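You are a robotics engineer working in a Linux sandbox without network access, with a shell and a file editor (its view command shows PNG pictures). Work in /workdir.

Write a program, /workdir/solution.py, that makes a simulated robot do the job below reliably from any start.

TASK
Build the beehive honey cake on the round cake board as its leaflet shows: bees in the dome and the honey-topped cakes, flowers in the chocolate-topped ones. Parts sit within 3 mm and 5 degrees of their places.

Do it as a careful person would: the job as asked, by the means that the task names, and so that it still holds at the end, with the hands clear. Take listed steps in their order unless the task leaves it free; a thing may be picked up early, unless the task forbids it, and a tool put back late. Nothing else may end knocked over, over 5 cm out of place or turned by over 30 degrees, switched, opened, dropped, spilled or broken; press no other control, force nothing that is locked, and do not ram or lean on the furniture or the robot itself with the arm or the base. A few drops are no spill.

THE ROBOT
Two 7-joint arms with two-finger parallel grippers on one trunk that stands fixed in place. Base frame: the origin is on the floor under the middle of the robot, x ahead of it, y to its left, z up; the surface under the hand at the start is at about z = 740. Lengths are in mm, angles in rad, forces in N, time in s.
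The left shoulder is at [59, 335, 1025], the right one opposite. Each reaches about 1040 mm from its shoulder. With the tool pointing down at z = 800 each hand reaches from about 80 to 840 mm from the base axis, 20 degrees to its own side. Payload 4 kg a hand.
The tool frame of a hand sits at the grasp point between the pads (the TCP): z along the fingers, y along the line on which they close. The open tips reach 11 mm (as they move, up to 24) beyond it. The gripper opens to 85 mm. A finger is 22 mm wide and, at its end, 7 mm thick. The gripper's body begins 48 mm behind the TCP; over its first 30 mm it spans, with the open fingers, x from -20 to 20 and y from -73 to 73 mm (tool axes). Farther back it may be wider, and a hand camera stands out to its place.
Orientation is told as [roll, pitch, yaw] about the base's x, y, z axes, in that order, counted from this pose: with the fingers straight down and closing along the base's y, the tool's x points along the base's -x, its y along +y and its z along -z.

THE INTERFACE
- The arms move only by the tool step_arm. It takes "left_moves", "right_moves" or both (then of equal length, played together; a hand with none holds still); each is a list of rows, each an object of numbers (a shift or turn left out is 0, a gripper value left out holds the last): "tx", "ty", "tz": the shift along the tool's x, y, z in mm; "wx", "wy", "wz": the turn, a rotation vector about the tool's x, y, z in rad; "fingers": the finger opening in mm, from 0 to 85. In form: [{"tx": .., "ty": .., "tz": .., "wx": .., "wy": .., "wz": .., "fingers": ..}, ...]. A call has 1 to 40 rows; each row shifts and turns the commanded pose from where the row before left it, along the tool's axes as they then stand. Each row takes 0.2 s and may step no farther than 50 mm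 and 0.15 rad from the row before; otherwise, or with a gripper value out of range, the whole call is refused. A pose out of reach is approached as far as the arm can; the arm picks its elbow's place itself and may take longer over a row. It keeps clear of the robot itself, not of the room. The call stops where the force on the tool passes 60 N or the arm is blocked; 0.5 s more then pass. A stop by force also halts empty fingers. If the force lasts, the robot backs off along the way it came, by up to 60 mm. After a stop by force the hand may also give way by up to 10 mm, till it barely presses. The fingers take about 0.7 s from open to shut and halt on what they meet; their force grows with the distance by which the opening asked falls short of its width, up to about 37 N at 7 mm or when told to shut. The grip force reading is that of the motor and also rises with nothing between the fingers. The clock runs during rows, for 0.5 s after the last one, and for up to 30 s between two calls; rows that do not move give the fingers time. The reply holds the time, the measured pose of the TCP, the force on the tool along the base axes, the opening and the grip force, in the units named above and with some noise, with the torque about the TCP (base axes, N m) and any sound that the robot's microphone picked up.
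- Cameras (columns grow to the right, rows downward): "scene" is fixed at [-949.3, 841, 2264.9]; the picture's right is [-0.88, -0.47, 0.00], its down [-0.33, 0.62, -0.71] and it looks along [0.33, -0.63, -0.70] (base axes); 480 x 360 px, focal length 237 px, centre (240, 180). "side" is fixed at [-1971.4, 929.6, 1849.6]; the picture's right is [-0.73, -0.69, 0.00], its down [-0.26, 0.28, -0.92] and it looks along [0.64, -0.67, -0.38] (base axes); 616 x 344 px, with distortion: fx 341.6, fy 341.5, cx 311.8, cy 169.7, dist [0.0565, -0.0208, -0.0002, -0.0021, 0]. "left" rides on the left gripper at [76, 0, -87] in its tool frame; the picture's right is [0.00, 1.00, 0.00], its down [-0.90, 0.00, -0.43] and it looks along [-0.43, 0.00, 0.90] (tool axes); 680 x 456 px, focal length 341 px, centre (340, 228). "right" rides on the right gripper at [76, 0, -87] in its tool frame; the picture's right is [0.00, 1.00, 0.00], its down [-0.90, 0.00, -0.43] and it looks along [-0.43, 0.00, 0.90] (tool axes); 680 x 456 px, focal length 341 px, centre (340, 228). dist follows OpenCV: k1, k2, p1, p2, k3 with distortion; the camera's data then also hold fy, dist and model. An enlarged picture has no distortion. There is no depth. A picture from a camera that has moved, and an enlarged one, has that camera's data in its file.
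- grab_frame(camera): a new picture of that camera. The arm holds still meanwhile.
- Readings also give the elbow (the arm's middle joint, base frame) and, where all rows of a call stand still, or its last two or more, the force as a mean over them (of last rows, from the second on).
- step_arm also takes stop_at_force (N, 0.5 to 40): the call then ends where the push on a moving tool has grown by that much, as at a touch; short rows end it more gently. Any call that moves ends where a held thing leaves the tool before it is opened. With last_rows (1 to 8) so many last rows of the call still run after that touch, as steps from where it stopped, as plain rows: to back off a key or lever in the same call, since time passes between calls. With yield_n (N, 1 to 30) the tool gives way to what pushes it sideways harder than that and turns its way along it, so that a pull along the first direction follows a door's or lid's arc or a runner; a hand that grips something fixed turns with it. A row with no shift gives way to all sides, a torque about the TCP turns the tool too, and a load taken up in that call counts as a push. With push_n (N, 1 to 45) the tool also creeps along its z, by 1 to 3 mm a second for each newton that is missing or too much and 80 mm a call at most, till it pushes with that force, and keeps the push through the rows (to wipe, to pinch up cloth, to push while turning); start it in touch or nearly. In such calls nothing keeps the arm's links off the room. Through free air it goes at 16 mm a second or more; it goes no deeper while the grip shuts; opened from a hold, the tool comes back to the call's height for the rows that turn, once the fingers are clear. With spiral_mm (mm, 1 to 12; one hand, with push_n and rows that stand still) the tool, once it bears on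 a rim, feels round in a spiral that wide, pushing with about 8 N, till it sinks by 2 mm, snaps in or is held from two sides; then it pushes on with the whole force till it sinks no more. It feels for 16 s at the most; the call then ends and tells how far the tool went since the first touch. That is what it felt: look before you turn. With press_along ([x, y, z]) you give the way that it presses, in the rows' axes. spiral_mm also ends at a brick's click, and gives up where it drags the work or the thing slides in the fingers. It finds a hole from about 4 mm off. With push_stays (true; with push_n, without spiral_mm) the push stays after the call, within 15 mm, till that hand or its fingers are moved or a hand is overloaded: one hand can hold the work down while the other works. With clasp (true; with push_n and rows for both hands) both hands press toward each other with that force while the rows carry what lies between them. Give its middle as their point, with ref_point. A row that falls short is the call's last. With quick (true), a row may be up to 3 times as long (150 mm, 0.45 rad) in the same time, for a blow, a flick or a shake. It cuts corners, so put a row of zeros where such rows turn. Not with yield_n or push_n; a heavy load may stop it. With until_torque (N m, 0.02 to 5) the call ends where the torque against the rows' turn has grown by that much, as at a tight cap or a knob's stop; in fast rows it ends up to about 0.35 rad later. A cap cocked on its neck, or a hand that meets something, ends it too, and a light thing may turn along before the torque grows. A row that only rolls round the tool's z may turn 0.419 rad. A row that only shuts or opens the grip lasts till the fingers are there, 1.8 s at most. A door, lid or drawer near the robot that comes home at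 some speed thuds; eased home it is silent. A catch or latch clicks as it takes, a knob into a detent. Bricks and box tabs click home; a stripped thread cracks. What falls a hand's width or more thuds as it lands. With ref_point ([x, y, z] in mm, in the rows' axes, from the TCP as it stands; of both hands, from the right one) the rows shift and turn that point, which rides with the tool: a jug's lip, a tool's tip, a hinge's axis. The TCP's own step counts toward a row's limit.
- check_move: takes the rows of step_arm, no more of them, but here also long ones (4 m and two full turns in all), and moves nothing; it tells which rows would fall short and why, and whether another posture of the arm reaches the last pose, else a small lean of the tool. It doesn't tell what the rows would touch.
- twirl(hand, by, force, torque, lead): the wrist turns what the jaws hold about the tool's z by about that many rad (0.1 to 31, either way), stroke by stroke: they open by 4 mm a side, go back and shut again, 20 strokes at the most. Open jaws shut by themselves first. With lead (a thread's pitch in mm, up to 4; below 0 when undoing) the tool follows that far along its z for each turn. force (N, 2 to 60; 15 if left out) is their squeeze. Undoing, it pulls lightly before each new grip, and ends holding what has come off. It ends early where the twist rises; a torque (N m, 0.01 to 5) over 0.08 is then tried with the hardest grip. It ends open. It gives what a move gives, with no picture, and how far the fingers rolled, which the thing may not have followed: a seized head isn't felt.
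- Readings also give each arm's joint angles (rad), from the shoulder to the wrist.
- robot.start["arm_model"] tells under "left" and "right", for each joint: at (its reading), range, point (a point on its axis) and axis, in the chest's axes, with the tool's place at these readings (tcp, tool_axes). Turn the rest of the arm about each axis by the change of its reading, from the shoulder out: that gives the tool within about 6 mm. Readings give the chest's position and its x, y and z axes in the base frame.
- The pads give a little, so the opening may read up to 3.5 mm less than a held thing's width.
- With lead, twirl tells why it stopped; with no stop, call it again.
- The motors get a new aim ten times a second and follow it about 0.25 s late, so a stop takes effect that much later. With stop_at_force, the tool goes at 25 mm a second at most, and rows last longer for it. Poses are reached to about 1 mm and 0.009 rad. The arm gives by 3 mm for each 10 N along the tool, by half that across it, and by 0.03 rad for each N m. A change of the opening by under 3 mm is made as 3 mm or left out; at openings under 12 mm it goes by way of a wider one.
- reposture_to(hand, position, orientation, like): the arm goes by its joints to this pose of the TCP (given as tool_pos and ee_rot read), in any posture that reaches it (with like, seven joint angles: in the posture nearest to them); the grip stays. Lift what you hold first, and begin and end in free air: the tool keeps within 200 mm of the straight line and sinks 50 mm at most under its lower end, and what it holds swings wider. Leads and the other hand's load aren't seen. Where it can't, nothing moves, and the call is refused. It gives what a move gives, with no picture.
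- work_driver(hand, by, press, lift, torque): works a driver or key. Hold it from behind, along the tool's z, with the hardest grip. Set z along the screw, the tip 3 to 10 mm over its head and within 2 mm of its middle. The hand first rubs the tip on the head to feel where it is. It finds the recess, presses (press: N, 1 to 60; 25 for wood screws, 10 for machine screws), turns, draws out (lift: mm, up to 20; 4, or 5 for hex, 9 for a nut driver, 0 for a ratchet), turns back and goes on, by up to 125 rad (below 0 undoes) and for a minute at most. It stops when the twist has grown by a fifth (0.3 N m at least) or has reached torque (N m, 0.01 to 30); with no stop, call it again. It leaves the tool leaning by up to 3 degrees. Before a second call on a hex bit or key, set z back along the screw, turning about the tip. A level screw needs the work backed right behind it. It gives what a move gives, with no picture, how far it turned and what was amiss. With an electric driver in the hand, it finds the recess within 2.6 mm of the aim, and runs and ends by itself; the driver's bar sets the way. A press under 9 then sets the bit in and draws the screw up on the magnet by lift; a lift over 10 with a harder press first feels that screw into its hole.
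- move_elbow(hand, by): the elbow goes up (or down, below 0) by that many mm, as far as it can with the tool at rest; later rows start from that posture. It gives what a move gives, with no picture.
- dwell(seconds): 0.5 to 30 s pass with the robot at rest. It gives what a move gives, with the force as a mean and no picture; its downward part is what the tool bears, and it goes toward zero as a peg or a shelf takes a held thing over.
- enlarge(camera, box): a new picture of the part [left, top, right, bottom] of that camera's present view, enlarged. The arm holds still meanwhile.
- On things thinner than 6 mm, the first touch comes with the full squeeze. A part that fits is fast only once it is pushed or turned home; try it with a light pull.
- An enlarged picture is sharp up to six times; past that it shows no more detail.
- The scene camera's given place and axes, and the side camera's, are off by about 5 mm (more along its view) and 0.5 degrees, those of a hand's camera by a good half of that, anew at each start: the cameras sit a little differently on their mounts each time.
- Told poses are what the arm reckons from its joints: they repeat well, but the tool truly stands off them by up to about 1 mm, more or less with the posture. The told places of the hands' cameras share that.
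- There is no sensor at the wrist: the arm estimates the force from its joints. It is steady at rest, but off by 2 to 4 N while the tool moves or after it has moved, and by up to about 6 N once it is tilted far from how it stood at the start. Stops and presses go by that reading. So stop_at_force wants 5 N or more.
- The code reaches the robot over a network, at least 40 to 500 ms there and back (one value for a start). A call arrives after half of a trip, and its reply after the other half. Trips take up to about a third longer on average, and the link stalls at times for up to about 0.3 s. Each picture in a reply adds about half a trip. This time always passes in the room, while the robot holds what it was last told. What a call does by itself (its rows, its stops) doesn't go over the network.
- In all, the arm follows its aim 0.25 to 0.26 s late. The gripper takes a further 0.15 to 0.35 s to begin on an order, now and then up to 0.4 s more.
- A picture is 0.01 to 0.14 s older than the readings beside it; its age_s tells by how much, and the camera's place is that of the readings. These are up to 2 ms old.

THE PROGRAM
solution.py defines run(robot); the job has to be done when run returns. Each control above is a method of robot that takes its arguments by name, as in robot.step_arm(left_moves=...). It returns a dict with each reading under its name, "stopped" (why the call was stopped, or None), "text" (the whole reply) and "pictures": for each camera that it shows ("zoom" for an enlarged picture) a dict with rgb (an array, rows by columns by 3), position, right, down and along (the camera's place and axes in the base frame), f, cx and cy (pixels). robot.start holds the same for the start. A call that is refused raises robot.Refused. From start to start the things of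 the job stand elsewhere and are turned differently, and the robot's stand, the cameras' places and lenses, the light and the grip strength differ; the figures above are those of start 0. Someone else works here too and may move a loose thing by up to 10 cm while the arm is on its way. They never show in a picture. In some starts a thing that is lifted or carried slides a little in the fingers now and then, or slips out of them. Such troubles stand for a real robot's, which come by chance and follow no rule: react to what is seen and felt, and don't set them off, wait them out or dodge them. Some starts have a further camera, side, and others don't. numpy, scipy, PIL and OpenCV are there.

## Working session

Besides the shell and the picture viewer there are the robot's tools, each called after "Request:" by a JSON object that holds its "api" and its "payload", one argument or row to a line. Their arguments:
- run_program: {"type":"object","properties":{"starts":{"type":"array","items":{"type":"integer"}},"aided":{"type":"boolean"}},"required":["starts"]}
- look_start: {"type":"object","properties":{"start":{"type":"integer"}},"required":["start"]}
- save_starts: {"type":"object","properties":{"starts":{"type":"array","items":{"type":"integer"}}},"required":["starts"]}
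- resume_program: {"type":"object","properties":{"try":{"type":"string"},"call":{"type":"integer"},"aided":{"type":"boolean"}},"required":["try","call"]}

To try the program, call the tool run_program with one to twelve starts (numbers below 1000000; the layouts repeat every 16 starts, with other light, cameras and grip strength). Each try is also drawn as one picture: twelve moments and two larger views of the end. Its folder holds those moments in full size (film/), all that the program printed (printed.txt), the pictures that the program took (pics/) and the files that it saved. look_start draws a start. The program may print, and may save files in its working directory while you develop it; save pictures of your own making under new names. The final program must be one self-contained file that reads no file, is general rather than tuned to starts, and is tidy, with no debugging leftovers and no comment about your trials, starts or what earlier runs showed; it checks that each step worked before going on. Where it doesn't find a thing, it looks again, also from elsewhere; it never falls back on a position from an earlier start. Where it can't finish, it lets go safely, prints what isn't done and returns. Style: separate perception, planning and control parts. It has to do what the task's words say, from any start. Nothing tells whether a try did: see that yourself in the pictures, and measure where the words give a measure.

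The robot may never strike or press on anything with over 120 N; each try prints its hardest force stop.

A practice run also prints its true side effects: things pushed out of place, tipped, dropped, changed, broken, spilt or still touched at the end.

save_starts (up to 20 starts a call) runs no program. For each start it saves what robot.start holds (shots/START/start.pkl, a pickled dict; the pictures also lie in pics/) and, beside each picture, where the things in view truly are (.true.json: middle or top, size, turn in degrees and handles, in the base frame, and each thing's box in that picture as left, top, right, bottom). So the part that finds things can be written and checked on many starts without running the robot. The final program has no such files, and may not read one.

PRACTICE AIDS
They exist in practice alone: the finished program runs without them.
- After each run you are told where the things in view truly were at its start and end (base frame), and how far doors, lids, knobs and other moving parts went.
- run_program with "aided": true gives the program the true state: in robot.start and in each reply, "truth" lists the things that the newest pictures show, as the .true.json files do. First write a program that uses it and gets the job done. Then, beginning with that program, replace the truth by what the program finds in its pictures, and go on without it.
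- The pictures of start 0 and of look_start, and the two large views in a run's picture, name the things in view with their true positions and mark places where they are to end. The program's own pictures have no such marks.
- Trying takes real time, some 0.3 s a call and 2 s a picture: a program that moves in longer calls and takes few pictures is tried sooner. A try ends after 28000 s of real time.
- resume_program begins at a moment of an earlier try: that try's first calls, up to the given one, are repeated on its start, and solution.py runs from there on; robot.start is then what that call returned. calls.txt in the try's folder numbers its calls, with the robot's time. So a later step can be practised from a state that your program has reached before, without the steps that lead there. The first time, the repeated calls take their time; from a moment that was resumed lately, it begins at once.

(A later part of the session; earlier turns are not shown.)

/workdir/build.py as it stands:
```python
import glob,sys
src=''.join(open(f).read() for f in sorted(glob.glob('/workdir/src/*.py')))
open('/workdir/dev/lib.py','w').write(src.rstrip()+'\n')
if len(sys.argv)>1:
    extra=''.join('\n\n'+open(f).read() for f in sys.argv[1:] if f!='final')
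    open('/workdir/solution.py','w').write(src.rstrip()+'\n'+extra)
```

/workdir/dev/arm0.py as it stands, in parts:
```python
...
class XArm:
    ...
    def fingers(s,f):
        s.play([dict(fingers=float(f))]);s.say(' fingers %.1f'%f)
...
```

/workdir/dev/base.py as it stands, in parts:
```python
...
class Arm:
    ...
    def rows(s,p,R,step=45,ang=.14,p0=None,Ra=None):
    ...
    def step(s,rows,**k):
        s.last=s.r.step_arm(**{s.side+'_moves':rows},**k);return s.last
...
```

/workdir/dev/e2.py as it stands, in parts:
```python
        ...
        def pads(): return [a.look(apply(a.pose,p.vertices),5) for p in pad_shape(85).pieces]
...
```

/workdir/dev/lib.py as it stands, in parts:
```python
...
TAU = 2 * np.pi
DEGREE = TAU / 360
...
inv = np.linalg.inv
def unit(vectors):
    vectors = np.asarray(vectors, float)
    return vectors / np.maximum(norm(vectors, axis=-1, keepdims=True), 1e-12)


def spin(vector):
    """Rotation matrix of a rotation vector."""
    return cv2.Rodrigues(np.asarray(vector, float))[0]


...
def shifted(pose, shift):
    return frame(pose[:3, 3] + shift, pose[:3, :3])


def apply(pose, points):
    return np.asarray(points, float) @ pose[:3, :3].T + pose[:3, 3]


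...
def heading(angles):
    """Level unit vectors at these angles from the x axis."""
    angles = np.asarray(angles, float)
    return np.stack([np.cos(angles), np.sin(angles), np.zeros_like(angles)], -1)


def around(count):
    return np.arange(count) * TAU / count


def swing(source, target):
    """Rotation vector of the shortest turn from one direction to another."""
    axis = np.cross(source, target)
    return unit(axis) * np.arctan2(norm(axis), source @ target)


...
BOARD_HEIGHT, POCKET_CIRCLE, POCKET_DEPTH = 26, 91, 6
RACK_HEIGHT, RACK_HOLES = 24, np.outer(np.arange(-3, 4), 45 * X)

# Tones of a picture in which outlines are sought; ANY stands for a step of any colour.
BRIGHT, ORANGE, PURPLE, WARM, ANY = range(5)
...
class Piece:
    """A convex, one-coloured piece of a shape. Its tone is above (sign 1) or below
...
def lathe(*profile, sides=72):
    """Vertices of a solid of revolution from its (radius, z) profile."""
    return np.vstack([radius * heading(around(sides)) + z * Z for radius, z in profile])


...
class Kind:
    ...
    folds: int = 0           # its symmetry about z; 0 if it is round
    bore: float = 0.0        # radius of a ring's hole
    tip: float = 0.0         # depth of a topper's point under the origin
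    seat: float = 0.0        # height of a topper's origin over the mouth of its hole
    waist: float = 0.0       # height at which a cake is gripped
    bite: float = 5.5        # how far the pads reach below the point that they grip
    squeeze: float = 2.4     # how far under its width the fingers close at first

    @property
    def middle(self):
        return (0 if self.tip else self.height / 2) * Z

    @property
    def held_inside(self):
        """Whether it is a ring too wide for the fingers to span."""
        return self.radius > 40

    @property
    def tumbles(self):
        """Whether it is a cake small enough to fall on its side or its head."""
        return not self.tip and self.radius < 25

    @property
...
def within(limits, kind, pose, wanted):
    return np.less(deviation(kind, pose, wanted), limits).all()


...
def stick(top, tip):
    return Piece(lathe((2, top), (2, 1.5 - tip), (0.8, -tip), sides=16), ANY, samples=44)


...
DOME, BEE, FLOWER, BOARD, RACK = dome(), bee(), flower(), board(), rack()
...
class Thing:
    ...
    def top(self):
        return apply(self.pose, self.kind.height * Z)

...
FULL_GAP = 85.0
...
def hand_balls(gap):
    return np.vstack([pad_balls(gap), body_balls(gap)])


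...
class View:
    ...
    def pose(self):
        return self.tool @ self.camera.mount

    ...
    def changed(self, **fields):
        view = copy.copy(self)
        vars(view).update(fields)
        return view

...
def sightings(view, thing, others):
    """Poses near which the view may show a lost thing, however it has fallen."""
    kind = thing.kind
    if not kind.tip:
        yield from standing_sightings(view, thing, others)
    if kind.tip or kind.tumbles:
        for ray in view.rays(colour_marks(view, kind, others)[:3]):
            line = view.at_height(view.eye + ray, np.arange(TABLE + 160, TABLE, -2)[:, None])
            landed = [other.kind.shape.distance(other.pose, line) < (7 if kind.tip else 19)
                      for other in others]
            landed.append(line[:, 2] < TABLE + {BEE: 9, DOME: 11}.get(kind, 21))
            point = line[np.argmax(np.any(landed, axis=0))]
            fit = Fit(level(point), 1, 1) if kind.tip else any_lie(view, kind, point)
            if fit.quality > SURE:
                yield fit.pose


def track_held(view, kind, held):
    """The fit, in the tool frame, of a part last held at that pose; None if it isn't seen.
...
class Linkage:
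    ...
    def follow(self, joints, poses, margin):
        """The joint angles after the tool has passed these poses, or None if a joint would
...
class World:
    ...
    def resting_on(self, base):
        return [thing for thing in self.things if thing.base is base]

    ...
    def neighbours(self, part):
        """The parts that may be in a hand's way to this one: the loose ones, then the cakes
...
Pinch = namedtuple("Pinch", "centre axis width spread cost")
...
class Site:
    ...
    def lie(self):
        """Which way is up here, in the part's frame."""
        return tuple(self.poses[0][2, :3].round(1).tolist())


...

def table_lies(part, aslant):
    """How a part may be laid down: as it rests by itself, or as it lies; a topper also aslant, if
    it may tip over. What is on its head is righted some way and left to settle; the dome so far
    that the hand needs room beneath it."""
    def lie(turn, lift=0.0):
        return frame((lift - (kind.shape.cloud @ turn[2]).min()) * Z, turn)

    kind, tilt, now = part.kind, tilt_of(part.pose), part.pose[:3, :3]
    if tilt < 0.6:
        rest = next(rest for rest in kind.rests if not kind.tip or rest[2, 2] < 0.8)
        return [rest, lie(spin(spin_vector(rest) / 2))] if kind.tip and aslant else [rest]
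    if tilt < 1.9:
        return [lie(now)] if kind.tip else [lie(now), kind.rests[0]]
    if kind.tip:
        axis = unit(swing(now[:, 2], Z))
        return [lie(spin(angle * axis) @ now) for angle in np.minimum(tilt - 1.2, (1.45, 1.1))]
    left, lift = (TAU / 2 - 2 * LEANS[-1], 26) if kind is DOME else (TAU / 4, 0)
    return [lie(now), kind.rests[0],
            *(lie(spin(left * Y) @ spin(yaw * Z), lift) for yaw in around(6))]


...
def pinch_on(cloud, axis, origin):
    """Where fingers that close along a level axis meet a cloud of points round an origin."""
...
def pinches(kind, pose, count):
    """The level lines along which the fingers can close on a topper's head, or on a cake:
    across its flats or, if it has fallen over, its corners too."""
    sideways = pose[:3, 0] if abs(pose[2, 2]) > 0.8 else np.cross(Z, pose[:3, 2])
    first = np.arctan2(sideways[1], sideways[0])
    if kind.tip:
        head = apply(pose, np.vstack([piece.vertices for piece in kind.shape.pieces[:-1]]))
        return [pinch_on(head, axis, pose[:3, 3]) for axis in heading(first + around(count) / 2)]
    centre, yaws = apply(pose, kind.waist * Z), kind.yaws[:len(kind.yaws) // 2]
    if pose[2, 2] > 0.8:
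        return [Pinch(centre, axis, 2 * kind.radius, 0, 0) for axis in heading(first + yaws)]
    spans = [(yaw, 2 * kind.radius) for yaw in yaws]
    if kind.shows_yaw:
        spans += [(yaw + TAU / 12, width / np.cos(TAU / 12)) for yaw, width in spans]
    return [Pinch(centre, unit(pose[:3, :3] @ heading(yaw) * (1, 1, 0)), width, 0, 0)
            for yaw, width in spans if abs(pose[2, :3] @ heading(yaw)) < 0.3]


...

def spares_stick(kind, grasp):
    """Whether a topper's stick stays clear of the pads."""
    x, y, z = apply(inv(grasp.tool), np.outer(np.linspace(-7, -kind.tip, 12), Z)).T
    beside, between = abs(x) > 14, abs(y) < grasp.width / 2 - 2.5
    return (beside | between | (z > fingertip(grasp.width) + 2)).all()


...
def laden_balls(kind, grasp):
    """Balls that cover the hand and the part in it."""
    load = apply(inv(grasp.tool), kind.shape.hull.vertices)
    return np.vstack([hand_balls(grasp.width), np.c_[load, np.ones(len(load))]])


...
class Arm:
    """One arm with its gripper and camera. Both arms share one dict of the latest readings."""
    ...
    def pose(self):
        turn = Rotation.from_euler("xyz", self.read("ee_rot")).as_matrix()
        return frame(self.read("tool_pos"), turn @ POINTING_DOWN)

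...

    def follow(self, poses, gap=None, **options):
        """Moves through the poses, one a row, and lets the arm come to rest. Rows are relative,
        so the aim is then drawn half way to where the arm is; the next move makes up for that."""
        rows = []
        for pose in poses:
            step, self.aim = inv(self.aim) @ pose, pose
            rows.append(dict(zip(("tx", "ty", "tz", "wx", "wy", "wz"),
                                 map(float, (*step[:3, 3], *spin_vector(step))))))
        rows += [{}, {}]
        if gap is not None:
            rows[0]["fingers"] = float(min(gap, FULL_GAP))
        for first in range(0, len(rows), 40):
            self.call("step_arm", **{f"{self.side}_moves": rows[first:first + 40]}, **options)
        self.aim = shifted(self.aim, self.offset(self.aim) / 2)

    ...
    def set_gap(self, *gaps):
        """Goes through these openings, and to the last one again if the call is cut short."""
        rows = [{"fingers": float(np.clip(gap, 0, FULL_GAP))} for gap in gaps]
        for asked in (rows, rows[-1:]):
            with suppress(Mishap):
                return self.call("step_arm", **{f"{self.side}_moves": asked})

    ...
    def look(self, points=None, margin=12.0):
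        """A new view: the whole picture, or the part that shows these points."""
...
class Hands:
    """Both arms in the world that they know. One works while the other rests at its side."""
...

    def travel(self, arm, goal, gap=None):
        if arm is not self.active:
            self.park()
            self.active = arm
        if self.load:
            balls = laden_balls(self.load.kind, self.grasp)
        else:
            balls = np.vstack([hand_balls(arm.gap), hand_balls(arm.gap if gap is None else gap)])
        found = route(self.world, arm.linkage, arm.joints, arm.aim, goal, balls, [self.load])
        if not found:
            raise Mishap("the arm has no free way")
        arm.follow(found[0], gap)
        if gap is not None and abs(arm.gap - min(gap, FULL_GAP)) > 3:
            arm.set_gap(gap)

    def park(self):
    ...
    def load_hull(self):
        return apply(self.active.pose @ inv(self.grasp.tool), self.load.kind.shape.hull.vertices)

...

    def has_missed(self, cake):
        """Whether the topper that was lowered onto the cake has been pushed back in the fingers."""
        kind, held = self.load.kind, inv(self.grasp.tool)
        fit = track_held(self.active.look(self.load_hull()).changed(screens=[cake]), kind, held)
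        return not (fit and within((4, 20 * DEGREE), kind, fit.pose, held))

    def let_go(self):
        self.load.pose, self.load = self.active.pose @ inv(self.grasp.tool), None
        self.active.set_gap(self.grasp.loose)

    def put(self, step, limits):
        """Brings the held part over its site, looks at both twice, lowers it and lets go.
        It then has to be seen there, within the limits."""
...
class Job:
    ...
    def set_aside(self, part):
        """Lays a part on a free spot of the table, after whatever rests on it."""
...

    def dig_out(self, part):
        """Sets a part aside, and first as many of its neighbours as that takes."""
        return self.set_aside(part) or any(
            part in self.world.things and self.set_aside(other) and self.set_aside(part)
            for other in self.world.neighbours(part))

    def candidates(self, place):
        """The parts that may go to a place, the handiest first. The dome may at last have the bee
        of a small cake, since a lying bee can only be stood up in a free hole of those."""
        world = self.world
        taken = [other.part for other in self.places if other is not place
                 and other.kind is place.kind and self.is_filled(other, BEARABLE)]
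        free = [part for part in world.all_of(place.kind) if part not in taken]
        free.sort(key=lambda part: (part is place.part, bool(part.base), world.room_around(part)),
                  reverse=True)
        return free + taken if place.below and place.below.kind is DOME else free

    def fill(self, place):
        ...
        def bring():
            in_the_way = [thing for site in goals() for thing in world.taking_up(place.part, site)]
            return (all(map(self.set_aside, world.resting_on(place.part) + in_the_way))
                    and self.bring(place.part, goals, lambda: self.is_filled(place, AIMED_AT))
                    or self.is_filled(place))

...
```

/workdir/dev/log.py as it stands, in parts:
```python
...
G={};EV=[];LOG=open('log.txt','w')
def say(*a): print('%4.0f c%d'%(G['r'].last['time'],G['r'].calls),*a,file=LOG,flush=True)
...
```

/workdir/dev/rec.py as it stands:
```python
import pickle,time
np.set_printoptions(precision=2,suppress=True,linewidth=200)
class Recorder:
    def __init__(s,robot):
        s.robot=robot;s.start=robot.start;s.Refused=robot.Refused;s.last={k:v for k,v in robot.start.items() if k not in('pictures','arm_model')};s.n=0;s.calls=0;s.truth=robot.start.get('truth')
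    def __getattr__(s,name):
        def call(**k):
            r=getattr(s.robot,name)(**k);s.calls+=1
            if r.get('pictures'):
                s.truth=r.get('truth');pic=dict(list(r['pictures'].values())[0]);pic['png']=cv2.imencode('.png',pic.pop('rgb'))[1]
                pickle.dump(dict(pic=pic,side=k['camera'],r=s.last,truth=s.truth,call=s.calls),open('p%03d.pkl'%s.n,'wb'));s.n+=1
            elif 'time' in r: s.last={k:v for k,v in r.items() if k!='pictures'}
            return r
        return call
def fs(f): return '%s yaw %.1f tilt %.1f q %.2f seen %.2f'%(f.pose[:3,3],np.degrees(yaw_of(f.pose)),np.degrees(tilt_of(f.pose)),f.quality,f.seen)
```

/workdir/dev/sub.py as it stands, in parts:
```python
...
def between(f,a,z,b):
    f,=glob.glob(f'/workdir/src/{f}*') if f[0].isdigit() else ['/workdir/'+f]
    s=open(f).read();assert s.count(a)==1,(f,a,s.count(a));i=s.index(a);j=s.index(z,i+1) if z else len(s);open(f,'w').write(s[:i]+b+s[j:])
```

```bash
cd /workdir; export OMP_NUM_THREADS=1; cat > /tmp/e1.py <<'EOF'
from dev.sub import *
sub('27','{BEE: 9, DOME: 11}.get(kind, 21)','{BEE: 9, FLOWER: 15, DOME: 11}.get(kind, 21)')
sub('10','''    @property
    def held_inside(self):''','''    @property
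    def head(self):
        """The vertices of a topper, less its stick."""
        return np.vstack([piece.vertices for piece in self.shape.pieces[:-1]])

    @property
    def held_inside(self):''')
sub('10','''RACK_HEIGHT, RACK_HOLES = 24, np.outer(np.arange(-3, 4), 45 * X)
''','''RACK_HEIGHT, RACK_HOLES = 24, np.outer(np.arange(-3, 4), 45 * X)
STICK_WIDTH = 4.0
''')
sub('10','''    return Piece(lathe((2, top), (2, 1.5 - tip), (0.8, -tip), sides=16), ANY, samples=44)
''','''    profile = (STICK_WIDTH / 2, top), (STICK_WIDTH / 2, 1.5 - tip), (0.8, -tip)
    return Piece(lathe(*profile, sides=16), ANY, samples=44)
''')
sub('34','''    """The level lines along which the fingers can close on a topper's head, or on a cake:
    across its flats or, if it has fallen over, its corners too."""''','''    """The level lines along which the fingers can close on a topper's head or upturned stick,
    or on a cake: across its flats or, if it has fallen over, its corners too."""''')
sub('34','''        head = apply(pose, np.vstack([piece.vertices for piece in kind.shape.pieces[:-1]]))
        return [pinch_on(head, axis, pose[:3, 3]) for axis in heading(first + around(count) / 2)]
''','''        head, axes = apply(pose, kind.head), heading(first + around(count) / 2)
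        return ([pinch_on(head, axis, pose[:3, 3]) for axis in axes]
                + [Pinch(apply(pose, (3.5 - kind.tip) * Z), axis, STICK_WIDTH, 0, 3)
                   for axis in axes if pose[2, 2] < -0.4 and abs(axis @ pose[:3, 2]) < 0.15])
''')
sub('34','''def spares_stick(kind, grasp):
    """Whether a topper's stick stays clear of the pads."""
    x, y, z = apply(inv(grasp.tool), np.outer(np.linspace(-7, -kind.tip, 12), Z)).T
''','''def spares_other_end(kind, grasp):
    """Whether the end of a topper that is not gripped stays clear of the pads."""
    shaft = np.outer(np.linspace(-7, -kind.tip, 12), Z)
    x, y, z = apply(inv(grasp.tool), shaft if grasp.width > STICK_WIDTH else kind.head).T
''')
sub('34','spares_stick(kind, grasp):\n                    yield','spares_other_end(kind, grasp):\n                    yield')
sub('34','np.minimum(tilt - 1.2, (1.45, 1.1))','np.minimum(tilt - 1.2, (1.45, 0))')
sub('44','''        if self.load:
            balls = laden_balls(self.load.kind, self.grasp)
        else:
            balls = np.vstack([hand_balls(arm.gap), hand_balls(arm.gap if gap is None else gap)])
        found''','''        if gap is not None and gap < arm.gap - 1:
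            arm.set_gap(gap)
        balls = laden_balls(self.load.kind, self.grasp) if self.load else hand_balls(arm.gap)
        found''')
sub('44','''        arm.follow(found[0], gap)
        if gap is not None and abs(arm.gap - min(gap, FULL_GAP)) > 3:
            arm.set_gap(gap)
''','''        arm.follow(found[0])
        if gap is not None and gap > arm.gap + 1:
            arm.set_gap(gap)
''')
sub('44','''    def travel(self, arm, goal, gap=None):
''','''    def travel(self, arm, goal, gap=None):
        """Goes to a pose by a free way. The fingers close before it, or open after it."""
''')
sub('40','''    def follow(self, poses, gap=None, **options):''','''    def follow(self, poses, **options):''')
sub('40','''        if gap is not None:
            rows[0]["fingers"] = float(min(gap, FULL_GAP))
''','')
between('50','    def dig_out(self, part):','    def candidates(self, place):','''    def dig_out(self, part):
        """Sets a part aside, and first as many of its neighbours as that takes. It is looked for
        anew after each, as it may have leant on that one."""
        for other in [None, *self.world.neighbours(part)]:
            if other and part in self.world.things and self.set_aside(other):
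                part.lost = True
            if self.set_aside(part):
                return True
        return False

''')
sub('50','''            return (all(map(self.set_aside, world.resting_on(place.part) + in_the_way))
''','''            return (all(map(self.dig_out, world.resting_on(place.part) + in_the_way))
''')
EOF
PYTHONPATH=. python3 /tmp/e1.py; python3 build.py; grep -n "follow(" src/4*.py src/5*.py; cat dev/state.py; cat dev/mocks.sh; cat dev/l.sh; cat dev/x_tumble.py | head -40; grep -n "FILL" runs/063_start501/log.txt | sed -n 12,20p
```

```text
src/40_control.py:71:    def follow(self, poses, **options):
src/40_control.py:89:        self.follow(glide(self.aim, goal, stride))
src/40_control.py:102:        self.follow(glide(self.aim, near, 3.5) + glide(near, goal, 2.1), stop_at_force=TOUCH)
src/40_control.py:106:        self.follow(glide(self.aim, near, 4.1) + glide(near, shifted(self.aim, height * Z), 15))
src/44_hands.py:23:        arm.follow(found[0])
import sys
open('/workdir/dev/_state.py','w').write('STATE=%r\n'%open(f'/workdir/runs/{sys.argv[1]}/ck{sys.argv[2]}.pkl','rb').read())
#!/bin/bash
# dev/mocks.sh seed pdrop pmove RUN...
export OMP_NUM_THREADS=1 OPENBLAS_NUM_THREADS=1; s=$1;a=$2;b=$3;shift 3
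printf '%s\n' "$@" | xargs -P2 -I{} sh -c "python3 -m dev.mock {} $s $a $b > /tmp/m_{}.txt 2>&1"
for r in "$@"; do grep -v -E "isn't where|left the tool" /tmp/m_$r.txt | tail -${N:-8} | sed -E 's/\[ +/[/g; s/  +/ /g; s/\.( |\])/\1/g'; done
#!/bin/bash
# dev/l.sh RUN from_time to_time [grep]
awk -v a=$2 -v b=$3 '$1>=a && $1<=b' runs/$1/log.txt | grep -E "${4:-.}" | sed -E 's/\[ +/[/g; s/ +\]/]/g; s/  +/ /g; s/true yaw/Y/; s/ seen [0-9.]+//; s/([0-9]\.[0-9])[0-9]([] ])/\1\2/g; s/\.( |\])/\1/g; s/\.0( |\]|$)/\1/g'
_wake=Job.wake
def _tumble(job):
    _wake(job);job.survey();W=job.world;H=job.hands;job.places=job.places[:13]
    def lay(part,turns,spot):
        k=part.kind
        sites=[Site([level(s,y)@frame(-(k.shape.cloud@t[2]).min()*Z,t) for y in around(16)],drop=8) for s in W.free_spots(part,spot) for t in turns]
        holds=first_holds(W,H.arms,part);st=next((s for s in ranked_steps(W,H.arms,part,sites,[],holds) if workable(W,part,s,False)),None)
        say('TUMBLE',k.name,st and st.pose[:3,3])
        if not st: return
        with suppress(Mishap): H.take(part,st)
        for _ in range(2):
            with suppress(Mishap):
                H.back_off()
                if H.load: H.put(st,np.inf)
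        with suppress(Mishap): H.back_off()
        part.pose=level((*apply(part.pose,k.middle)[:2]+(9,-6),TABLE));part.lost=True
        with suppress(Mishap): job.recover()
    side=[spin(TAU/4*X)@spin(y*Z) for y in around(6)]
    near=lambda k:sorted(W.all_of(k),key=lambda t:flat_distance(t.position,(520,0)))
    h1,h2,_=near(HONEY);c1,c2,_=near(CHOCOLATE)
    for p,n in((h1,1),(c1,2),(h2,2),(c2,1)):
        lay(p,side,4)
        if n>1 and p in W.things: lay(p,[spin(TAU/2*Y)],4)
    lay(W.all_of(DOME)[0],[spin(110*DEGREE*Y)@spin(y*Z) for y in around(6)],4)
    W.forget(h1)
Job.wake=_tumble
232: 583 c323 FILL 11 chocolate-topped cake True
247: 615 c341 FILL 12 chocolate-topped cake True
286: 715 c390 FILL 13 sugar bee True
315: 796 c428 FILL 14 sugar bee True
351: 914 c474 FILL 15 sugar bee True
389:1021 c526 FILL 16 sugar bee True
403:1056 c543 FILL 17 sugar flower True
417:1088 c561 FILL 18 sugar flower True
431:1121 c579 FILL 19 sugar flower True
```

```bash
cd /workdir; export OMP_NUM_THREADS=1; cat > dev/x_miss.py <<'EOF'
# MISS: put numbers that are aimed beside the hole; DROP: those let go there without the check
MISS,DROP=(1,3),(5,7,9,11,13)
_N=[0];_put=Hands.put;_align=Arm.align;_missed=Hands.has_missed;_OFF=[None]
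def put(h,step,limits):
    if h.load.kind.tip and step.site.base:
        _N[0]+=1;rng=np.random.default_rng(int(G['r'].last['time']*10))
        if _N[0] in MISS+DROP:
            _OFF[0]=(rng.uniform(4,7) if _N[0] in MISS else rng.uniform(6,20))*heading(rng.uniform(0,TAU));say('TEST','miss' if _N[0] in MISS else 'drop',_OFF[0])
    try: return _put(h,step,limits)
    finally: _OFF[0]=None
def align(a,goal,play): return _align(a,goal if _OFF[0] is None or play>1 else shifted(goal,_OFF[0]),play)
def missed(h,cake):
    r=_missed(h,cake);say('  missed?',r,_OFF[0] is not None);return r and _N[0] not in DROP
Hands.put=put;Arm.align=align;Hands.has_missed=missed
EOF
for r in 063_start501 063_start403 063_start407 063_start408 063_start409 063_start410; do echo $r $(grep -A3 "FILL 12" runs/$r/log.txt | grep PLAN | head -1| cut -c1-60); done; python3 dev/state.py 063_start501 341 && python3 build.py dev/_state.py dev/rec.py dev/log.py dev/x_miss.py
```

```text
063_start501 615 c341 PLAN sugar bee [ 772. -236. 747.] 3s right cost 1
063_start403 510 c352 PLAN sugar bee [471. 44. 747.] 2s left cost 8.6 w
063_start407 559 c347 PLAN sugar bee [446. 265. 747.] 1s left cost 7.1 w
063_start408 727 c379 PLAN sugar bee [ 709. -292. 747.] 4s right cost 1
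063_start409 595 c364 PLAN sugar bee [ 686. -301. 747.] 2s right cost 6
063_start410 519 c330 PLAN sugar bee [ 406. -348. 747.] 3s left cost 8.
```

Request:
{"api": "resume_program", "payload": {
  "try": "063_start501",
  "call": 341
}}

```text
start 501: the program ran to its end; ended at 1575 s after 414 calls; force stops 0; side effects: none; picture: runs/065_start501/film.png
truly, at the start (base frame, mm): round cake board middle [641.0, 156.0, 753.0], turned -89.0 degrees; doorway cake layer middle [590.0, 532.0, 748.0], turned 87.0 degrees; widest plain cake layer middle [716.0, 365.0, 748.0], turned -78.0 degrees; wide cake layer middle [754.0, 507.0, 748.0], turned -93.0 degrees; medium cake layer middle [559.0, 382.0, 748.0], turned -66.0 degrees; narrow cake layer middle [964.0, -122.0, 748.0], turned -156.0 degrees; solid cake layer middle [847.0, -294.0, 748.0], turned 8.0 degrees; glazed cake dome middle [684.0, -202.0, 751.0], turned -120.0 degrees; honey-topped comb cake middle [464.0, 118.0, 756.0], turned 98.0 degrees; chocolate-topped comb cake middle [678.0, -60.0, 756.0], turned 140.0 degrees; honey-topped comb cake middle [767.0, -69.0, 756.0], turned 166.0 degrees; chocolate-topped comb cake middle [611.0, -177.0, 756.0], turned -84.0 degrees; honey-topped comb cake middle [437.0, -145.0, 756.0], turned -145.0 degrees; chocolate-topped comb cake middle [429.0, -348.0, 756.0], turned 43.0 degrees; sugar bee middle [681.0, -266.0, 747.0], turned -53.0 degrees; sugar flower middle [598.0, -260.0, 756.0], turned -4.0 degrees
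truly, at the end (base frame, mm): round cake board middle [641.0, 156.0, 753.0], turned -89.0 degrees; doorway cake layer middle [641.0, 157.0, 768.0], turned -89.0 degrees; widest plain cake layer middle [641.0, 156.0, 784.0], turned -92.0 degrees; wide cake layer middle [641.0, 156.0, 800.0], turned -106.0 degrees; medium cake layer middle [641.0, 156.0, 816.0], turned -80.0 degrees; narrow cake layer middle [641.0, 156.0, 832.0], turned -110.0 degrees; solid cake layer middle [641.0, 157.0, 848.0], turned 68.0 degrees; glazed cake dome middle [641.0, 157.0, 867.0], turned -164.0 degrees; honey-topped comb cake middle [561.0, 200.0, 776.0], turned 151.0 degrees; chocolate-topped comb cake middle [639.0, 248.0, 776.0], turned 91.0 degrees; honey-topped comb cake middle [642.0, 65.0, 776.0], turned -89.0 degrees; chocolate-topped comb cake middle [563.0, 109.0, 776.0], turned 32.0 degrees; honey-topped comb cake middle [718.0, 203.0, 776.0], turned -89.0 degrees; chocolate-topped comb cake middle [720.0, 113.0, 776.0], turned 31.0 degrees; sugar bee middle [419.0, -139.0, 757.0], turned 44.0 degrees; sugar bee middle [718.0, 203.0, 791.0], turned -89.0 degrees
sugar bee: the sugar bee isn't where it was
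sugar bee: the sugar bee isn't where it was
sugar bee: the sugar bee isn't where it was
sugar bee: the sugar bee isn't where it was
sugar bee: the sugar bee isn't where it was
sugar bee: the sugar bee isn't where it was
Not in place: 1 x sugar bee, 3 x sugar flower
```

```bash
cd /workdir; dev/l.sh 065_start501 0 2000 "TEST|missed|MISHAP|PLAN|STUDY|FILL|LAID|detect" | cut -c1-150
```

```text
 615 c2 PLAN sugar bee [772 -236 747] 2s right cost 12 w22 lean 15 az 78 cam^ > table lean 15 az 123 cam^
 656 c22 PLAN sugar bee [441 100 747] 1s right cost 6.8 w22.7 lean 35 az -38 camv > hold lean 55 az 98 cam^
 670 c29 TEST miss [4.1 3.1 0]
 682 c36 missed? False True
 686 c39 MISHAP the sugar bee isn't where it was
 693 c43 STUDY p13 7s sugar bee [643 65 798] [647.6 68.9 815.3] yaw -164.4 tilt 0.5 q 0.9 
 693 c43 PLAN sugar bee [648 69 815] 0s left cost 0.3 w22.9 lean 0 az -74 cam- > goal lean 0 az 1 cam-
 745 c66 missed? False False
 750 c69 FILL 13 sugar bee True
 750 c69 PLAN sugar bee [446 11 747] 1s right cost 7.2 w22.7 lean 42 az -44 camv > hold lean 50 az 98 cam^
 772 c78 TEST miss [0.6 -6.6 0]
 786 c87 missed? False True
 790 c90 MISHAP the sugar bee isn't where it was
 797 c94 STUDY p27 15s sugar bee [643 65 798] NONE 
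 822 c100 STUDY p30 8s sugar bee [641 -4 748] [640.6 -2 745.6] yaw -170.4 tilt 89.7 q 0.9 
 822 c100 PLAN sugar bee [641 -2 746] 1s right cost 7.5 w22.7 lean 42 az 107 camv > hold lean 48 az 7 cam^
 858 c113 missed? False False
 862 c116 PLAN sugar bee [562 200 798] 0s left cost 0.4 w22.9 lean 0 az 0 cam- > goal lean 0 az 1 cam-
 887 c126 TEST drop [8.3 -2.6 0]
 899 c134 missed? True True
 904 c137 MISHAP the sugar bee isn't where it was
 913 c141 STUDY p44 1s sugar bee [718 198 798] [727.2 199.4 813.7] yaw -88.5 tilt 0.6 q 0.8 
 913 c141 PLAN sugar bee [727 199 814] 0s left cost 1.6 w13.6 lean 15 az -88 cam^ > goal lean 15 az -87 cam^
 937 c156 missed? False False
 941 c159 FILL 14 sugar bee True
 941 c159 PLAN sugar bee [677 -271 747] 1s right cost 5.3 w22.9 lean 35 az 41 camv > goal lean 55 az -0 cam^
 951 c162 MISHAP the sugar bee isn't where it was
 964 c166 STUDY p53 8s sugar bee [677 -271 747] [675.9 -271 745.5] yaw -44.6 tilt 90.3 q 0.9 
 964 c166 PLAN sugar bee [676 -271 746] 3s right cost 9.1 w22.7 lean 42 az 38 camv > hold lean 48 az -8 cam^
 996 c175 TEST drop [-2.2 6.1 0]
1010 c182 missed? True True
1015 c185 MISHAP the sugar bee isn't where it was
1022 c189 STUDY p61 1s sugar bee [562 199 798] [560.3 205.8 815] yaw 90.1 tilt 1.4 q 0.9 
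1022 c189 PLAN sugar bee [560 206 815] 0s left cost 1.2 w13.7 lean 0 az 90 cam- > goal lean 1 az -89 cam-
1022 c189 MISHAP the arm has no free way
1060 c205 missed? False False
1064 c208 FILL 15 sugar bee True
1064 c208 PLAN sugar bee [482 -212 747] 3s left cost 12.9 w17.2 lean 15 az -55 cam^ > table lean 15 az 12 cam^
1096 c226 PLAN sugar bee [420 -141 747] 2s right cost 7.5 w22.8 lean 35 az -111 camv > hold lean 54 az -6 cam^
1118 c235 TEST drop [4.1 6.4 0]
1129 c242 missed? False True
1134 c245 MISHAP the sugar bee isn't where it was
1140 c249 STUDY p82 13s sugar bee [563 200 798] NONE 
1165 c255 STUDY p85 7s sugar bee [510 226 748] [510.3 229 749.5] yaw -101.8 tilt 179.3 q 0.9 
1165 c255 PLAN sugar bee [510 229 750] 3s None
1181 c256 PLAN sugar bee [510 229 750] 2s None
1181 c256 PLAN sugar bee [510 229 750] 1s left cost 1.8 w22.9 lean 0 az 6 cam- > goal lean 0 az -39 cam-
1214 c274 PLAN sugar bee [460 -1 751] 3s None
1223 c275 PLAN sugar bee [460 -1 751] 3s None
1223 c275 FILL 16 sugar bee False
1223 c275 PLAN sugar bee [460 -1 751] 3s None
1223 c275 PLAN sugar bee [460 -1 751] 1s left cost 0.1 w22.9 lean 0 az -40 cam- > goal lean 0 az -62 cam-
1264 c294 PLAN sugar bee [420 -140 751] 3s None
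1274 c295 PLAN sugar bee [420 -140 751] 3s None
1274 c295 FILL 16 sugar bee False
1274 c295 PLAN sugar bee [420 -140 751] 3s None
1274 c295 PLAN sugar bee [420 -140 751] 1s left cost 0.1 w22.9 lean 0 az -62 cam- > goal lean 0 az -40 cam-
1312 c313 PLAN sugar bee [460 0 751] 3s None
1321 c314 PLAN sugar bee [460 0 751] 3s None
1321 c314 FILL 16 sugar bee False
1321 c314 PLAN sugar bee [460 0 751] 3s None
1321 c314 PLAN sugar bee [460 0 751] 1s left cost 0.1 w22.9 lean 0 az -40 cam- > goal lean 0 az -63 cam-
1361 c332 PLAN sugar bee [420 -139 751] 3s None
1370 c333 PLAN sugar bee [420 -139 751] 3s None
1370 c333 FILL 16 sugar bee False
1370 c333 PLAN sugar bee [420 -139 751] 4s None
1370 c333 PLAN sugar bee [420 -139 751] 1s left cost 0.1 w22.9 lean 0 az -64 cam- > goal lean 0 az -42 cam-
1409 c350 PLAN sugar bee [460 0 751] 4s None
1418 c351 PLAN sugar bee [460 0 751] 4s None
1418 c351 FILL 16 sugar bee False
1418 c351 PLAN sugar bee [460 0 751] 3s None
1418 c351 PLAN sugar bee [460 0 751] 1s left cost 0.1 w22.9 lean 0 az -42 cam- > goal lean 0 az -42 cam-
1459 c370 PLAN sugar bee [420 -140 751] 3s None
1468 c371 PLAN sugar bee [420 -140 751] 4s None
1468 c371 FILL 16 sugar bee False
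1468 c371 PLAN sugar bee [420 -140 751] 3s None
1468 c371 PLAN sugar bee [420 -140 751] 1s left cost 0.1 w22.9 lean 0 az -43 cam- > goal lean 0 az -43 cam-
1516 c394 PLAN sugar bee [460 0 751] 4s None
1525 c395 PLAN sugar bee [460 0 751] 4s None
1525 c395 FILL 16 sugar bee False
1525 c395 PLAN sugar bee [460 0 751] 4s None
1525 c395 PLAN sugar bee [460 0 751] 1s left cost 0.1 w22.9 lean 0 az -45 cam- > goal lean 0 az -45 cam-
1565 c413 PLAN sugar bee [420 -140 751] 4s None
1575 c414 PLAN sugar bee [420 -140 751] 4s None
1575 c414 FILL 16 sugar bee False
```

```bash
cd /workdir; export OMP_NUM_THREADS=1; grep -B2 "missed?" runs/065_start501/log.txt | grep -v "^--" | sed -E 's/\[ +/[/g; s/  +/ /g' | cut -c1-110; dev/l.sh 065_start501 1015 1045 | cut -c1-140; cat dev/mock.py | head -50
```

```text
 682 c35 lowered off [0.2 0.1 1.1] F [2.1 1. 4.4] gap 22.9 grip 1.8
 682 c36 p11 held q 0.96 d [1.2 0. -0.2] turn [-0.3 -0. -1. ] 
 682 c36 missed? False True
 745 c65 lowered off [-0.4 -0.8 0. ] F [0.9 -0.2 0.1] gap 22.9 grip 2.8
 745 c66 p19 held q 0.92 d [-0.1 0. 0.1] turn [0. 0.4 -0.2] 
 745 c66 missed? False False
 786 c86 lowered off [-0.5 -0.3 0.2] F [2.4 0.9 1.6] gap 22.9 grip 0.1
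 786 c87 p25 held q 0.87 d [1.9 0. -0.4] turn [0.4 1.1 -0.2] 
 786 c87 missed? False True
 858 c112 lowered off [-0.5 0. 0.3] F [0.4 -1.1 2.4] gap 22.9 grip 0.3
 858 c113 p36 held q 0.94 d [0. 0. -0.1] turn [-0.2 0.5 -0.1] 
 858 c113 missed? False False
 899 c133 lowered off [-0.1 -0.1 -0.4] F [1.5 0.4 0.3] gap 22.4 grip 0.0
 899 c134 p42 held None NONE 
 899 c134 missed? True True
 937 c155 lowered off [-0.2 0. -0.5] F [-0.1 -1.7 -0.4] gap 14.0 grip 1.7
 937 c156 p50 held q 0.86 d [0. 0. 0.] turn [-0. -2.1 -0. ] 
 937 c156 missed? False False
1010 c181 lowered off [0.2 0.2 0.1] F [0.1 -0.1 1.4] gap 22.9 grip 0.9
1010 c182 p59 held q 0.94 d [3.3 -0.1 -2.8] turn [0.1 -0.4 -0.2] 
1010 c182 missed? True True
1060 c204 lowered off [-0.8 -0.3 0. ] F [-0.1 -1.9 -0.9] gap 14.0 grip 0.4
1060 c205 p68 held q 0.86 d [0.1 0.1 0.2] turn [0.8 -0.2 -0.3] 
1060 c205 missed? False False
1129 c241 lowered off [0.2 -0. 0.1] F [1.7 -1.4 0.7] gap 22.9 grip 0.8
1129 c242 p80 held q 0.90 d [2.9 -0. -0.3] turn [-0.2 1.4 -0.4] 
1129 c242 missed? False True
1015 c185 p60 sugar bee NONE 
1015 c185 MISHAP the sugar bee isn't where it was
1022 c189 p61 sugar bee [566 203.9 798] yaw 95.8 tilt 0.5 q 0.4 d [3.7 4.5 0] 
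1022 c189 p62 sugar bee NONE 
1022 c189 STUDY p61 1s sugar bee [562 199 798] [560.3 205.8 815] yaw 90.1 tilt 1.4 q 0.9 
1022 c189 CHECK sugar bee 164.3/178.9 False
1022 c189 PLAN sugar bee [560 206 815] 0s left cost 1.2 w13.7 lean 0 az 90 cam- > goal lean 1 az -89 cam-
1022 c189 MISHAP the arm has no free way
1038 c193 p63 sugar bee [559 205.9 815] yaw 90.5 tilt 1.3 q 0.8 d [-1.3 0.1 0] 
1040 c195 p64 sugar bee [559 205.6 815] yaw 90.8 tilt 0.9 q 0.8 d [-0 -0.3 0] 
1043 c196 lowered off [-0.8 0.3 0.5] F [0.1 -0.6 0.4] gap 21.6 grip 0
1045 c197 gap asked 13.6 is 14 force 0.8
# python3 -m dev.mock CKFILE seed pdrop pmove : the job's logic on a kinematic mock with ideal perception
from dev.ev import *
ck,seed,pdrop,pmove=sys.argv[1],int(sys.argv[2]),float(sys.argv[3]),float(sys.argv[4]);rng=np.random.default_rng(seed);V=os.environ.get('V')
S=pickle.load(open(glob.glob(f'runs/{ck}/ck*.pkl' if '/' not in ck else ck)[0] if '/' in ck else min(glob.glob(f'runs/{ck}/ck*.pkl'),key=lambda f:int(f.split('ck')[-1][:-4])),'rb'))
TW=World();TW.things=things_of(S['things']);TW.clutter=cKDTree(S['cells'])
class Robot:
    class Refused(Exception): pass
    def __init__(s):
        s.start=pickle.load(open('shots/0/start.pkl','rb'));r=s.r={k:v for k,v in s.start.items() if k!='pictures'};s.t=0;s.pics=0;s.held={}
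        chest=frame(r['chest position'],np.array(r['chest axes']).T);s.L={h:Linkage(r['arm_model'][h],chest) for h in('left','right')}
        s.T={h:toolpose(r,h) for h in s.L}
    def reply(s,h,stopped=None):
        s.r[h+'_tool_pos']=s.T[h][:3,3];s.r[h+'_ee_rot']=Rotation.from_matrix(s.T[h][:3,:3]@POINTING_DOWN).as_euler('xyz');s.r[h+'_grip_force']=3. if h in s.held else .1;s.t+=.8
        return dict(s.r,stopped=stopped,text='')
    def release(s,h,fall):
        t,rel=s.held.pop(h);k=t.kind;b=TW.under(t)
        if k.tip:
            for c in TW.things:
                if c.kind in(HONEY,CHOCOLATE,DOME) and flat_distance(c.position,t.position)<2 and tilt_of(t.pose)<.1 and t.position[2]-c.top[2]<k.tip:
                    assert not TW.resting_on(c);t.pose=level(c.top+k.seat*Z,yaw_of(t.pose)+rng.normal()*.02);t.base=c;return
        for n in range(99):
            if fall or n: t.pose=frame(t.position+np.r_[rng.normal(size=2)*(fall+2*n),0],spin(rng.normal()*.2*Z)@t.pose[:3,:3])
            t.base=TW.under(Thing(k,shifted(t.pose,300*Z))) if 0 else TW.under(t)
            rest=max([r for r in k.rests if not k.tip or r[2,2]<.8],key=lambda r:r[2,:3]@t.pose[2,:3]);p=level((*t.position[:2],t.floor),yaw_of(t.pose@inv(rest)))@rest
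            if not fall or TW.room(np.c_[apply(p,k.shape.hull.vertices),np.zeros(len(k.shape.hull.vertices))],[t])>-1: break
        if t.base and t.base.kind is BOARD and any(pl.kind.radius==k.radius and not pl.below and flat_distance(apply(t.base.pose,pl.point),p[:3,3])<2 for pl in leaflet()): p=shifted(p,-6*Z)
        t.pose=p
    def step_arm(s,stop_at_force=None,**k):
        (key,rows),=k.items();h=key[:-6];assert 1<=len(rows)<=40
        drop=rng.integers(len(rows)) if h in s.held and 'fingers' not in rows[0] and rng.random()<pdrop else -1
        for i,w in enumerate(rows):
            d=np.array([w.get(n,0) for n in('tx','ty','tz','wx','wy','wz')]);assert norm(d[:3])<=50 and norm(d[3:])<=.15,d;s.t+=.2
            s.T[h]=s.T[h]@frame(d[:3],spin(d[3:]));q=s.L[h].follow(np.array(s.r[h+'_joint angles']),[s.T[h]],-.05);assert q is not None;s.r[h+'_joint angles']=q
            if h in s.held: s.held[h][0].pose=s.T[h]@s.held[h][1]
            gap=s.r[h+'_finger_gap'];tip=apply(s.T[h],18*Z)
            if 'fingers' in w:
                assert 0<=w['fingers']<=85;s.r[h+'_finger_gap']=w['fingers']
                if h in s.held and (w['fingers']>gap)!=s.held[h][0].kind.held_inside: s.release(h,0)
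                elif h not in s.held and len(rows) in (2,3) and i==len(rows)-1:
                    t=min((t for t in TW.things if t.kind not in(BOARD,RACK) and not TW.resting_on(t)),key=lambda t:t.kind.shape.distance(t.pose,tip))
                    if t.kind.shape.distance(t.pose,tip)<10 and (w['fingers']>gap)==t.kind.held_inside: s.held[h]=t,inv(s.T[h])@t.pose;t.base=None
            near=[t for t in TW.things if t.kind.shape.distance(t.pose,tip)<25]
            if TW.room(placed(s.T[h],hand_balls(s.r[h+'_finger_gap'])),near+[x[0] for x in s.held.values()])<-1: print('  COLLISION',s.T[h][:3,3])
            if i==drop: t=s.held[h][0];s.release(h,6);print('%4.0f  *drop'%s.t,t.kind.name,t.position.round(),t.base and t.base.kind.name);return s.reply(h,'the held thing left the tool')
        return s.reply(h)
    def reposture_to(s,hand,position,orientation,like):
        s.T[hand]=s.L[hand].forward(np.array(like))[0];s.r[hand+'_joint angles']=like;return s.reply(hand)
    def dwell(s,seconds): return s.reply('left')
    def pic(s,f=341.,c=(340,228)): s.pics+=1;s.t+=.5;return dict(s.start['pictures']['left'],f=f,cx=c[0],cy=c[1])
    def grab_frame(s,camera): return dict(pictures={camera:s.start['pictures'][camera] if s.t==0 else s.pic()})
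```

```bash
cd /workdir; export OMP_NUM_THREADS=1; cat > /tmp/e1.py <<'EOF'
from dev.sub import *
between('44','    def has_missed(self, cake):','    def let_go(self):','''    def has_missed(self, cake):
        """Whether the topper that was lowered into the cake has been pushed back in the fingers."""
        kind, held = self.load.kind, inv(self.grasp.tool)
        view = self.active.look(self.load_hull()).changed(screens=[cake])
        fit = track_held(view, kind, held)
        if not (fit and within((4, 20 * DEGREE), kind, fit.pose, held)):
            return True
        meant, reached = (cake.top[2] - apply(view.tool @ pose, -kind.tip * Z)[2]
                          for pose in (held, fit.pose))
        return reached < 0.85 * meant

''')
sub('34','''        axis = unit(swing(now[:, 2], Z))
        return [lie(spin(angle * axis) @ now) for angle in np.minimum(tilt - 1.2, (1.45, 0))]
''','''        turns = [spin(min(tilt - 1.2, 1.45) * way * sideways(part.pose)) for way in (1, -1)]
        return [lie(now), lie(max((turn @ now for turn in turns), key=lambda turn: turn[2, 2]))]
''')
sub('34','''def table_lies(part, aslant):''','''def sideways(pose):
    """A level line across a part's axis; its own x if it stands on its foot or its head."""
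    return unit(pose[:3, 0] * (1, 1, 0) if abs(pose[2, 2]) > 0.8 else np.cross(Z, pose[:3, 2]))


def table_lies(part, aslant):''')
sub('34','''    sideways = pose[:3, 0] if abs(pose[2, 2]) > 0.8 else np.cross(Z, pose[:3, 2])
    first = np.arctan2(sideways[1], sideways[0])
''','''    first = np.arctan2(*sideways(pose)[1::-1])
''')
EOF
PYTHONPATH=. python3 /tmp/e1.py; python3 build.py; sed -n 50,90p dev/mock.py; cat dev/ev.py | head -20
```

```text
    def grab_frame(s,camera): return dict(pictures={camera:s.start['pictures'][camera] if s.t==0 else s.pic()})
    def enlarge(s,camera,box):
        assert 0<=box[0]<box[2]<=680 and 0<=box[1]<box[3]<=456;z=680/(box[2]-box[0]);return dict(pictures=dict(zoom=s.pic(341*z,((340-box[0])*z,(228-box[1])*z))))
R=Robot()
def seen(v,t): return v.shows(apply(t.pose,t.kind.shape.hull.vertices)).mean()>.15
def noisy(t,like=None):
    p=frame(t.position+np.r_[rng.normal(size=2)*.3,0],t.pose[:3,:3])
    return p if t.kind.shows_yaw else level(p[:3,3],0 if like is None else yaw_of(like))
def m_track(view,thing,things,earlier=()):
    c=[t for t in TW.all_of(thing.kind) if norm(t.position-thing.position)<12 and seen(view,t)]
    if c and not c[0].base and c[0].kind is not BOARD and not R.held and not TW.resting_on(c[0]) and rng.random()<pmove:
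        for _ in range(20):
            p=shifted(c[0].pose,rng.uniform(20,100)*heading(rng.uniform(0,7)))
            if TW.room(np.r_[p[:3,3],c[0].kind.radius+5][None],c)>0: c[0].pose=p;print('%4.0f  *moved'%R.t,thing.kind.name);return None
    return Fit(noisy(c[0],thing.pose),.95,1) if c else None
def m_held(view,kind,held): return next((Fit(rel if kind.shows_yaw else held,.95,1) for t,rel in R.held.values()),None)
def m_detect(views,kinds,known=(),floor=TABLE):
    return [Thing(t.kind,noisy(t)) for t in TW.things if t.kind in kinds and abs(t.floor-floor)<7 and not t.in_hole and any(seen(v,t) for v in views) and not any(overlap(t,o) for o in known)]
def m_dark(view,ring):
    t=TW.all_of(DOORWAY)[0];w=heading(around(360));d=np.exp(-(wrap(around(360)-yaw_of(t.pose)+TAU/4)/.1)**2)*.8
    return np.where((unit(view.eye-ring.position-59*w)*w).sum(1)>.3,d,np.nan)
lib.track,lib.track_held,lib.detect,lib.doorway_darkness=m_track,m_held,m_detect,m_dark
lib.fit_pads=lambda *a:Fit(np.eye(4),1,1);lib.stereo_points=lambda *a:np.zeros((0,3));lib.pillars=lambda *a:S['cells'][np.unique(S['cells'][:,:2],axis=0,return_index=True)[1]]
lib.colour_marks=lambda view,kind,others:np.reshape([view.project(t.position) for t in TW.all_of(kind) if seen(view,t) and not any(overlap(t,o) for o in others if o.kind is kind)],(-1,2))
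def m_examine(views,thing,things):
    c=[t for t in TW.all_of(thing.kind) if norm(t.position-thing.position)<15 and all(seen(v,t) for v in views)]
    return Fit(noisy(c[0],thing.pose),.95,1) if c else None
lib.examine=m_examine
if V:
    _s=lib.Job.study
    def study(j,t,p): r=_s(j,t,p);print('%4.0f study'%R.t,t.kind.name,p[:3,3].round(),r,t.base and t.base.kind.name);return r
    lib.Job.study=study
    _m=lib.Mishap.__init__
    lib.Mishap.__init__=lambda s,*a:(print('%4.0f M'%R.t,*a),_m(s,*a))[1]
_p=lib.plan_step;N=[0]
def plan(world,arms,part,goals,grip=None,*a):
    t0=time.time();st=_p(world,arms,part,goals,grip,*a);N[0]+=1
    if V or not st or st.cost>12: print('%4.0f'%R.t,part.kind.name,part.position.round(),'%.0fs'%(time.time()-t0),st and '%s %.1f w%.0f %s'%(st.arm.side,st.cost,st.grasp.width,'goal' if st.site in goals else 'hold' if st.site.base else 'table'))
    return st
lib.plan_step=plan
lib.run(R)
# python3 -m dev.ev RUN cols pics... : draw the recorded fits on the recorded pictures
from dev.v import *
def events(run): return pickle.load(open(f'runs/{run}/events.pkl','rb'))
def things_of(D):
    T=[Thing(KINDS[k],p,None,*s[:2]) for k,p,b,*s in D]
    for t,(k,p,b,*s) in zip(T,D): t.base=None if b is None else T[b]
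    return T
if __name__=='__main__':
    run=sys.argv[1];R=Run(run);E=events(run);c=int(sys.argv[2]);ims=[]
    for a in sys.argv[3:]:
        a=list(map(int,a.split('-')))
        for i in range(a[0],a[-1]+1):
            v=R[i];it=[]
            for e in E:
                if e['pic']!=i or os.environ.get('RAW'): continue
                if e['ev']=='track' and e['i'] is not None: k,p=e['things'][e['i']][:2];it.append((KINDS[k].shape,e['fit'][0] if e['fit'] else p,'%.2f'%e['fit'][1] if e['fit'] else 'NONE'))
                if e['ev']=='held': it.append(((k:=KINDS[e['kind']]).shape.pinched(inv(e['held']),1 if k.tip or k.held_inside else v.gap/2/k.radius),v.tool@(e['held'] if e['fit'] is None else e['fit']),'NONE' if e['fit'] is None else ''))
            ims.append(draw(v,it))
    montage(ims,'view/a.png',cols=c,w=min(680,1360//c))
```

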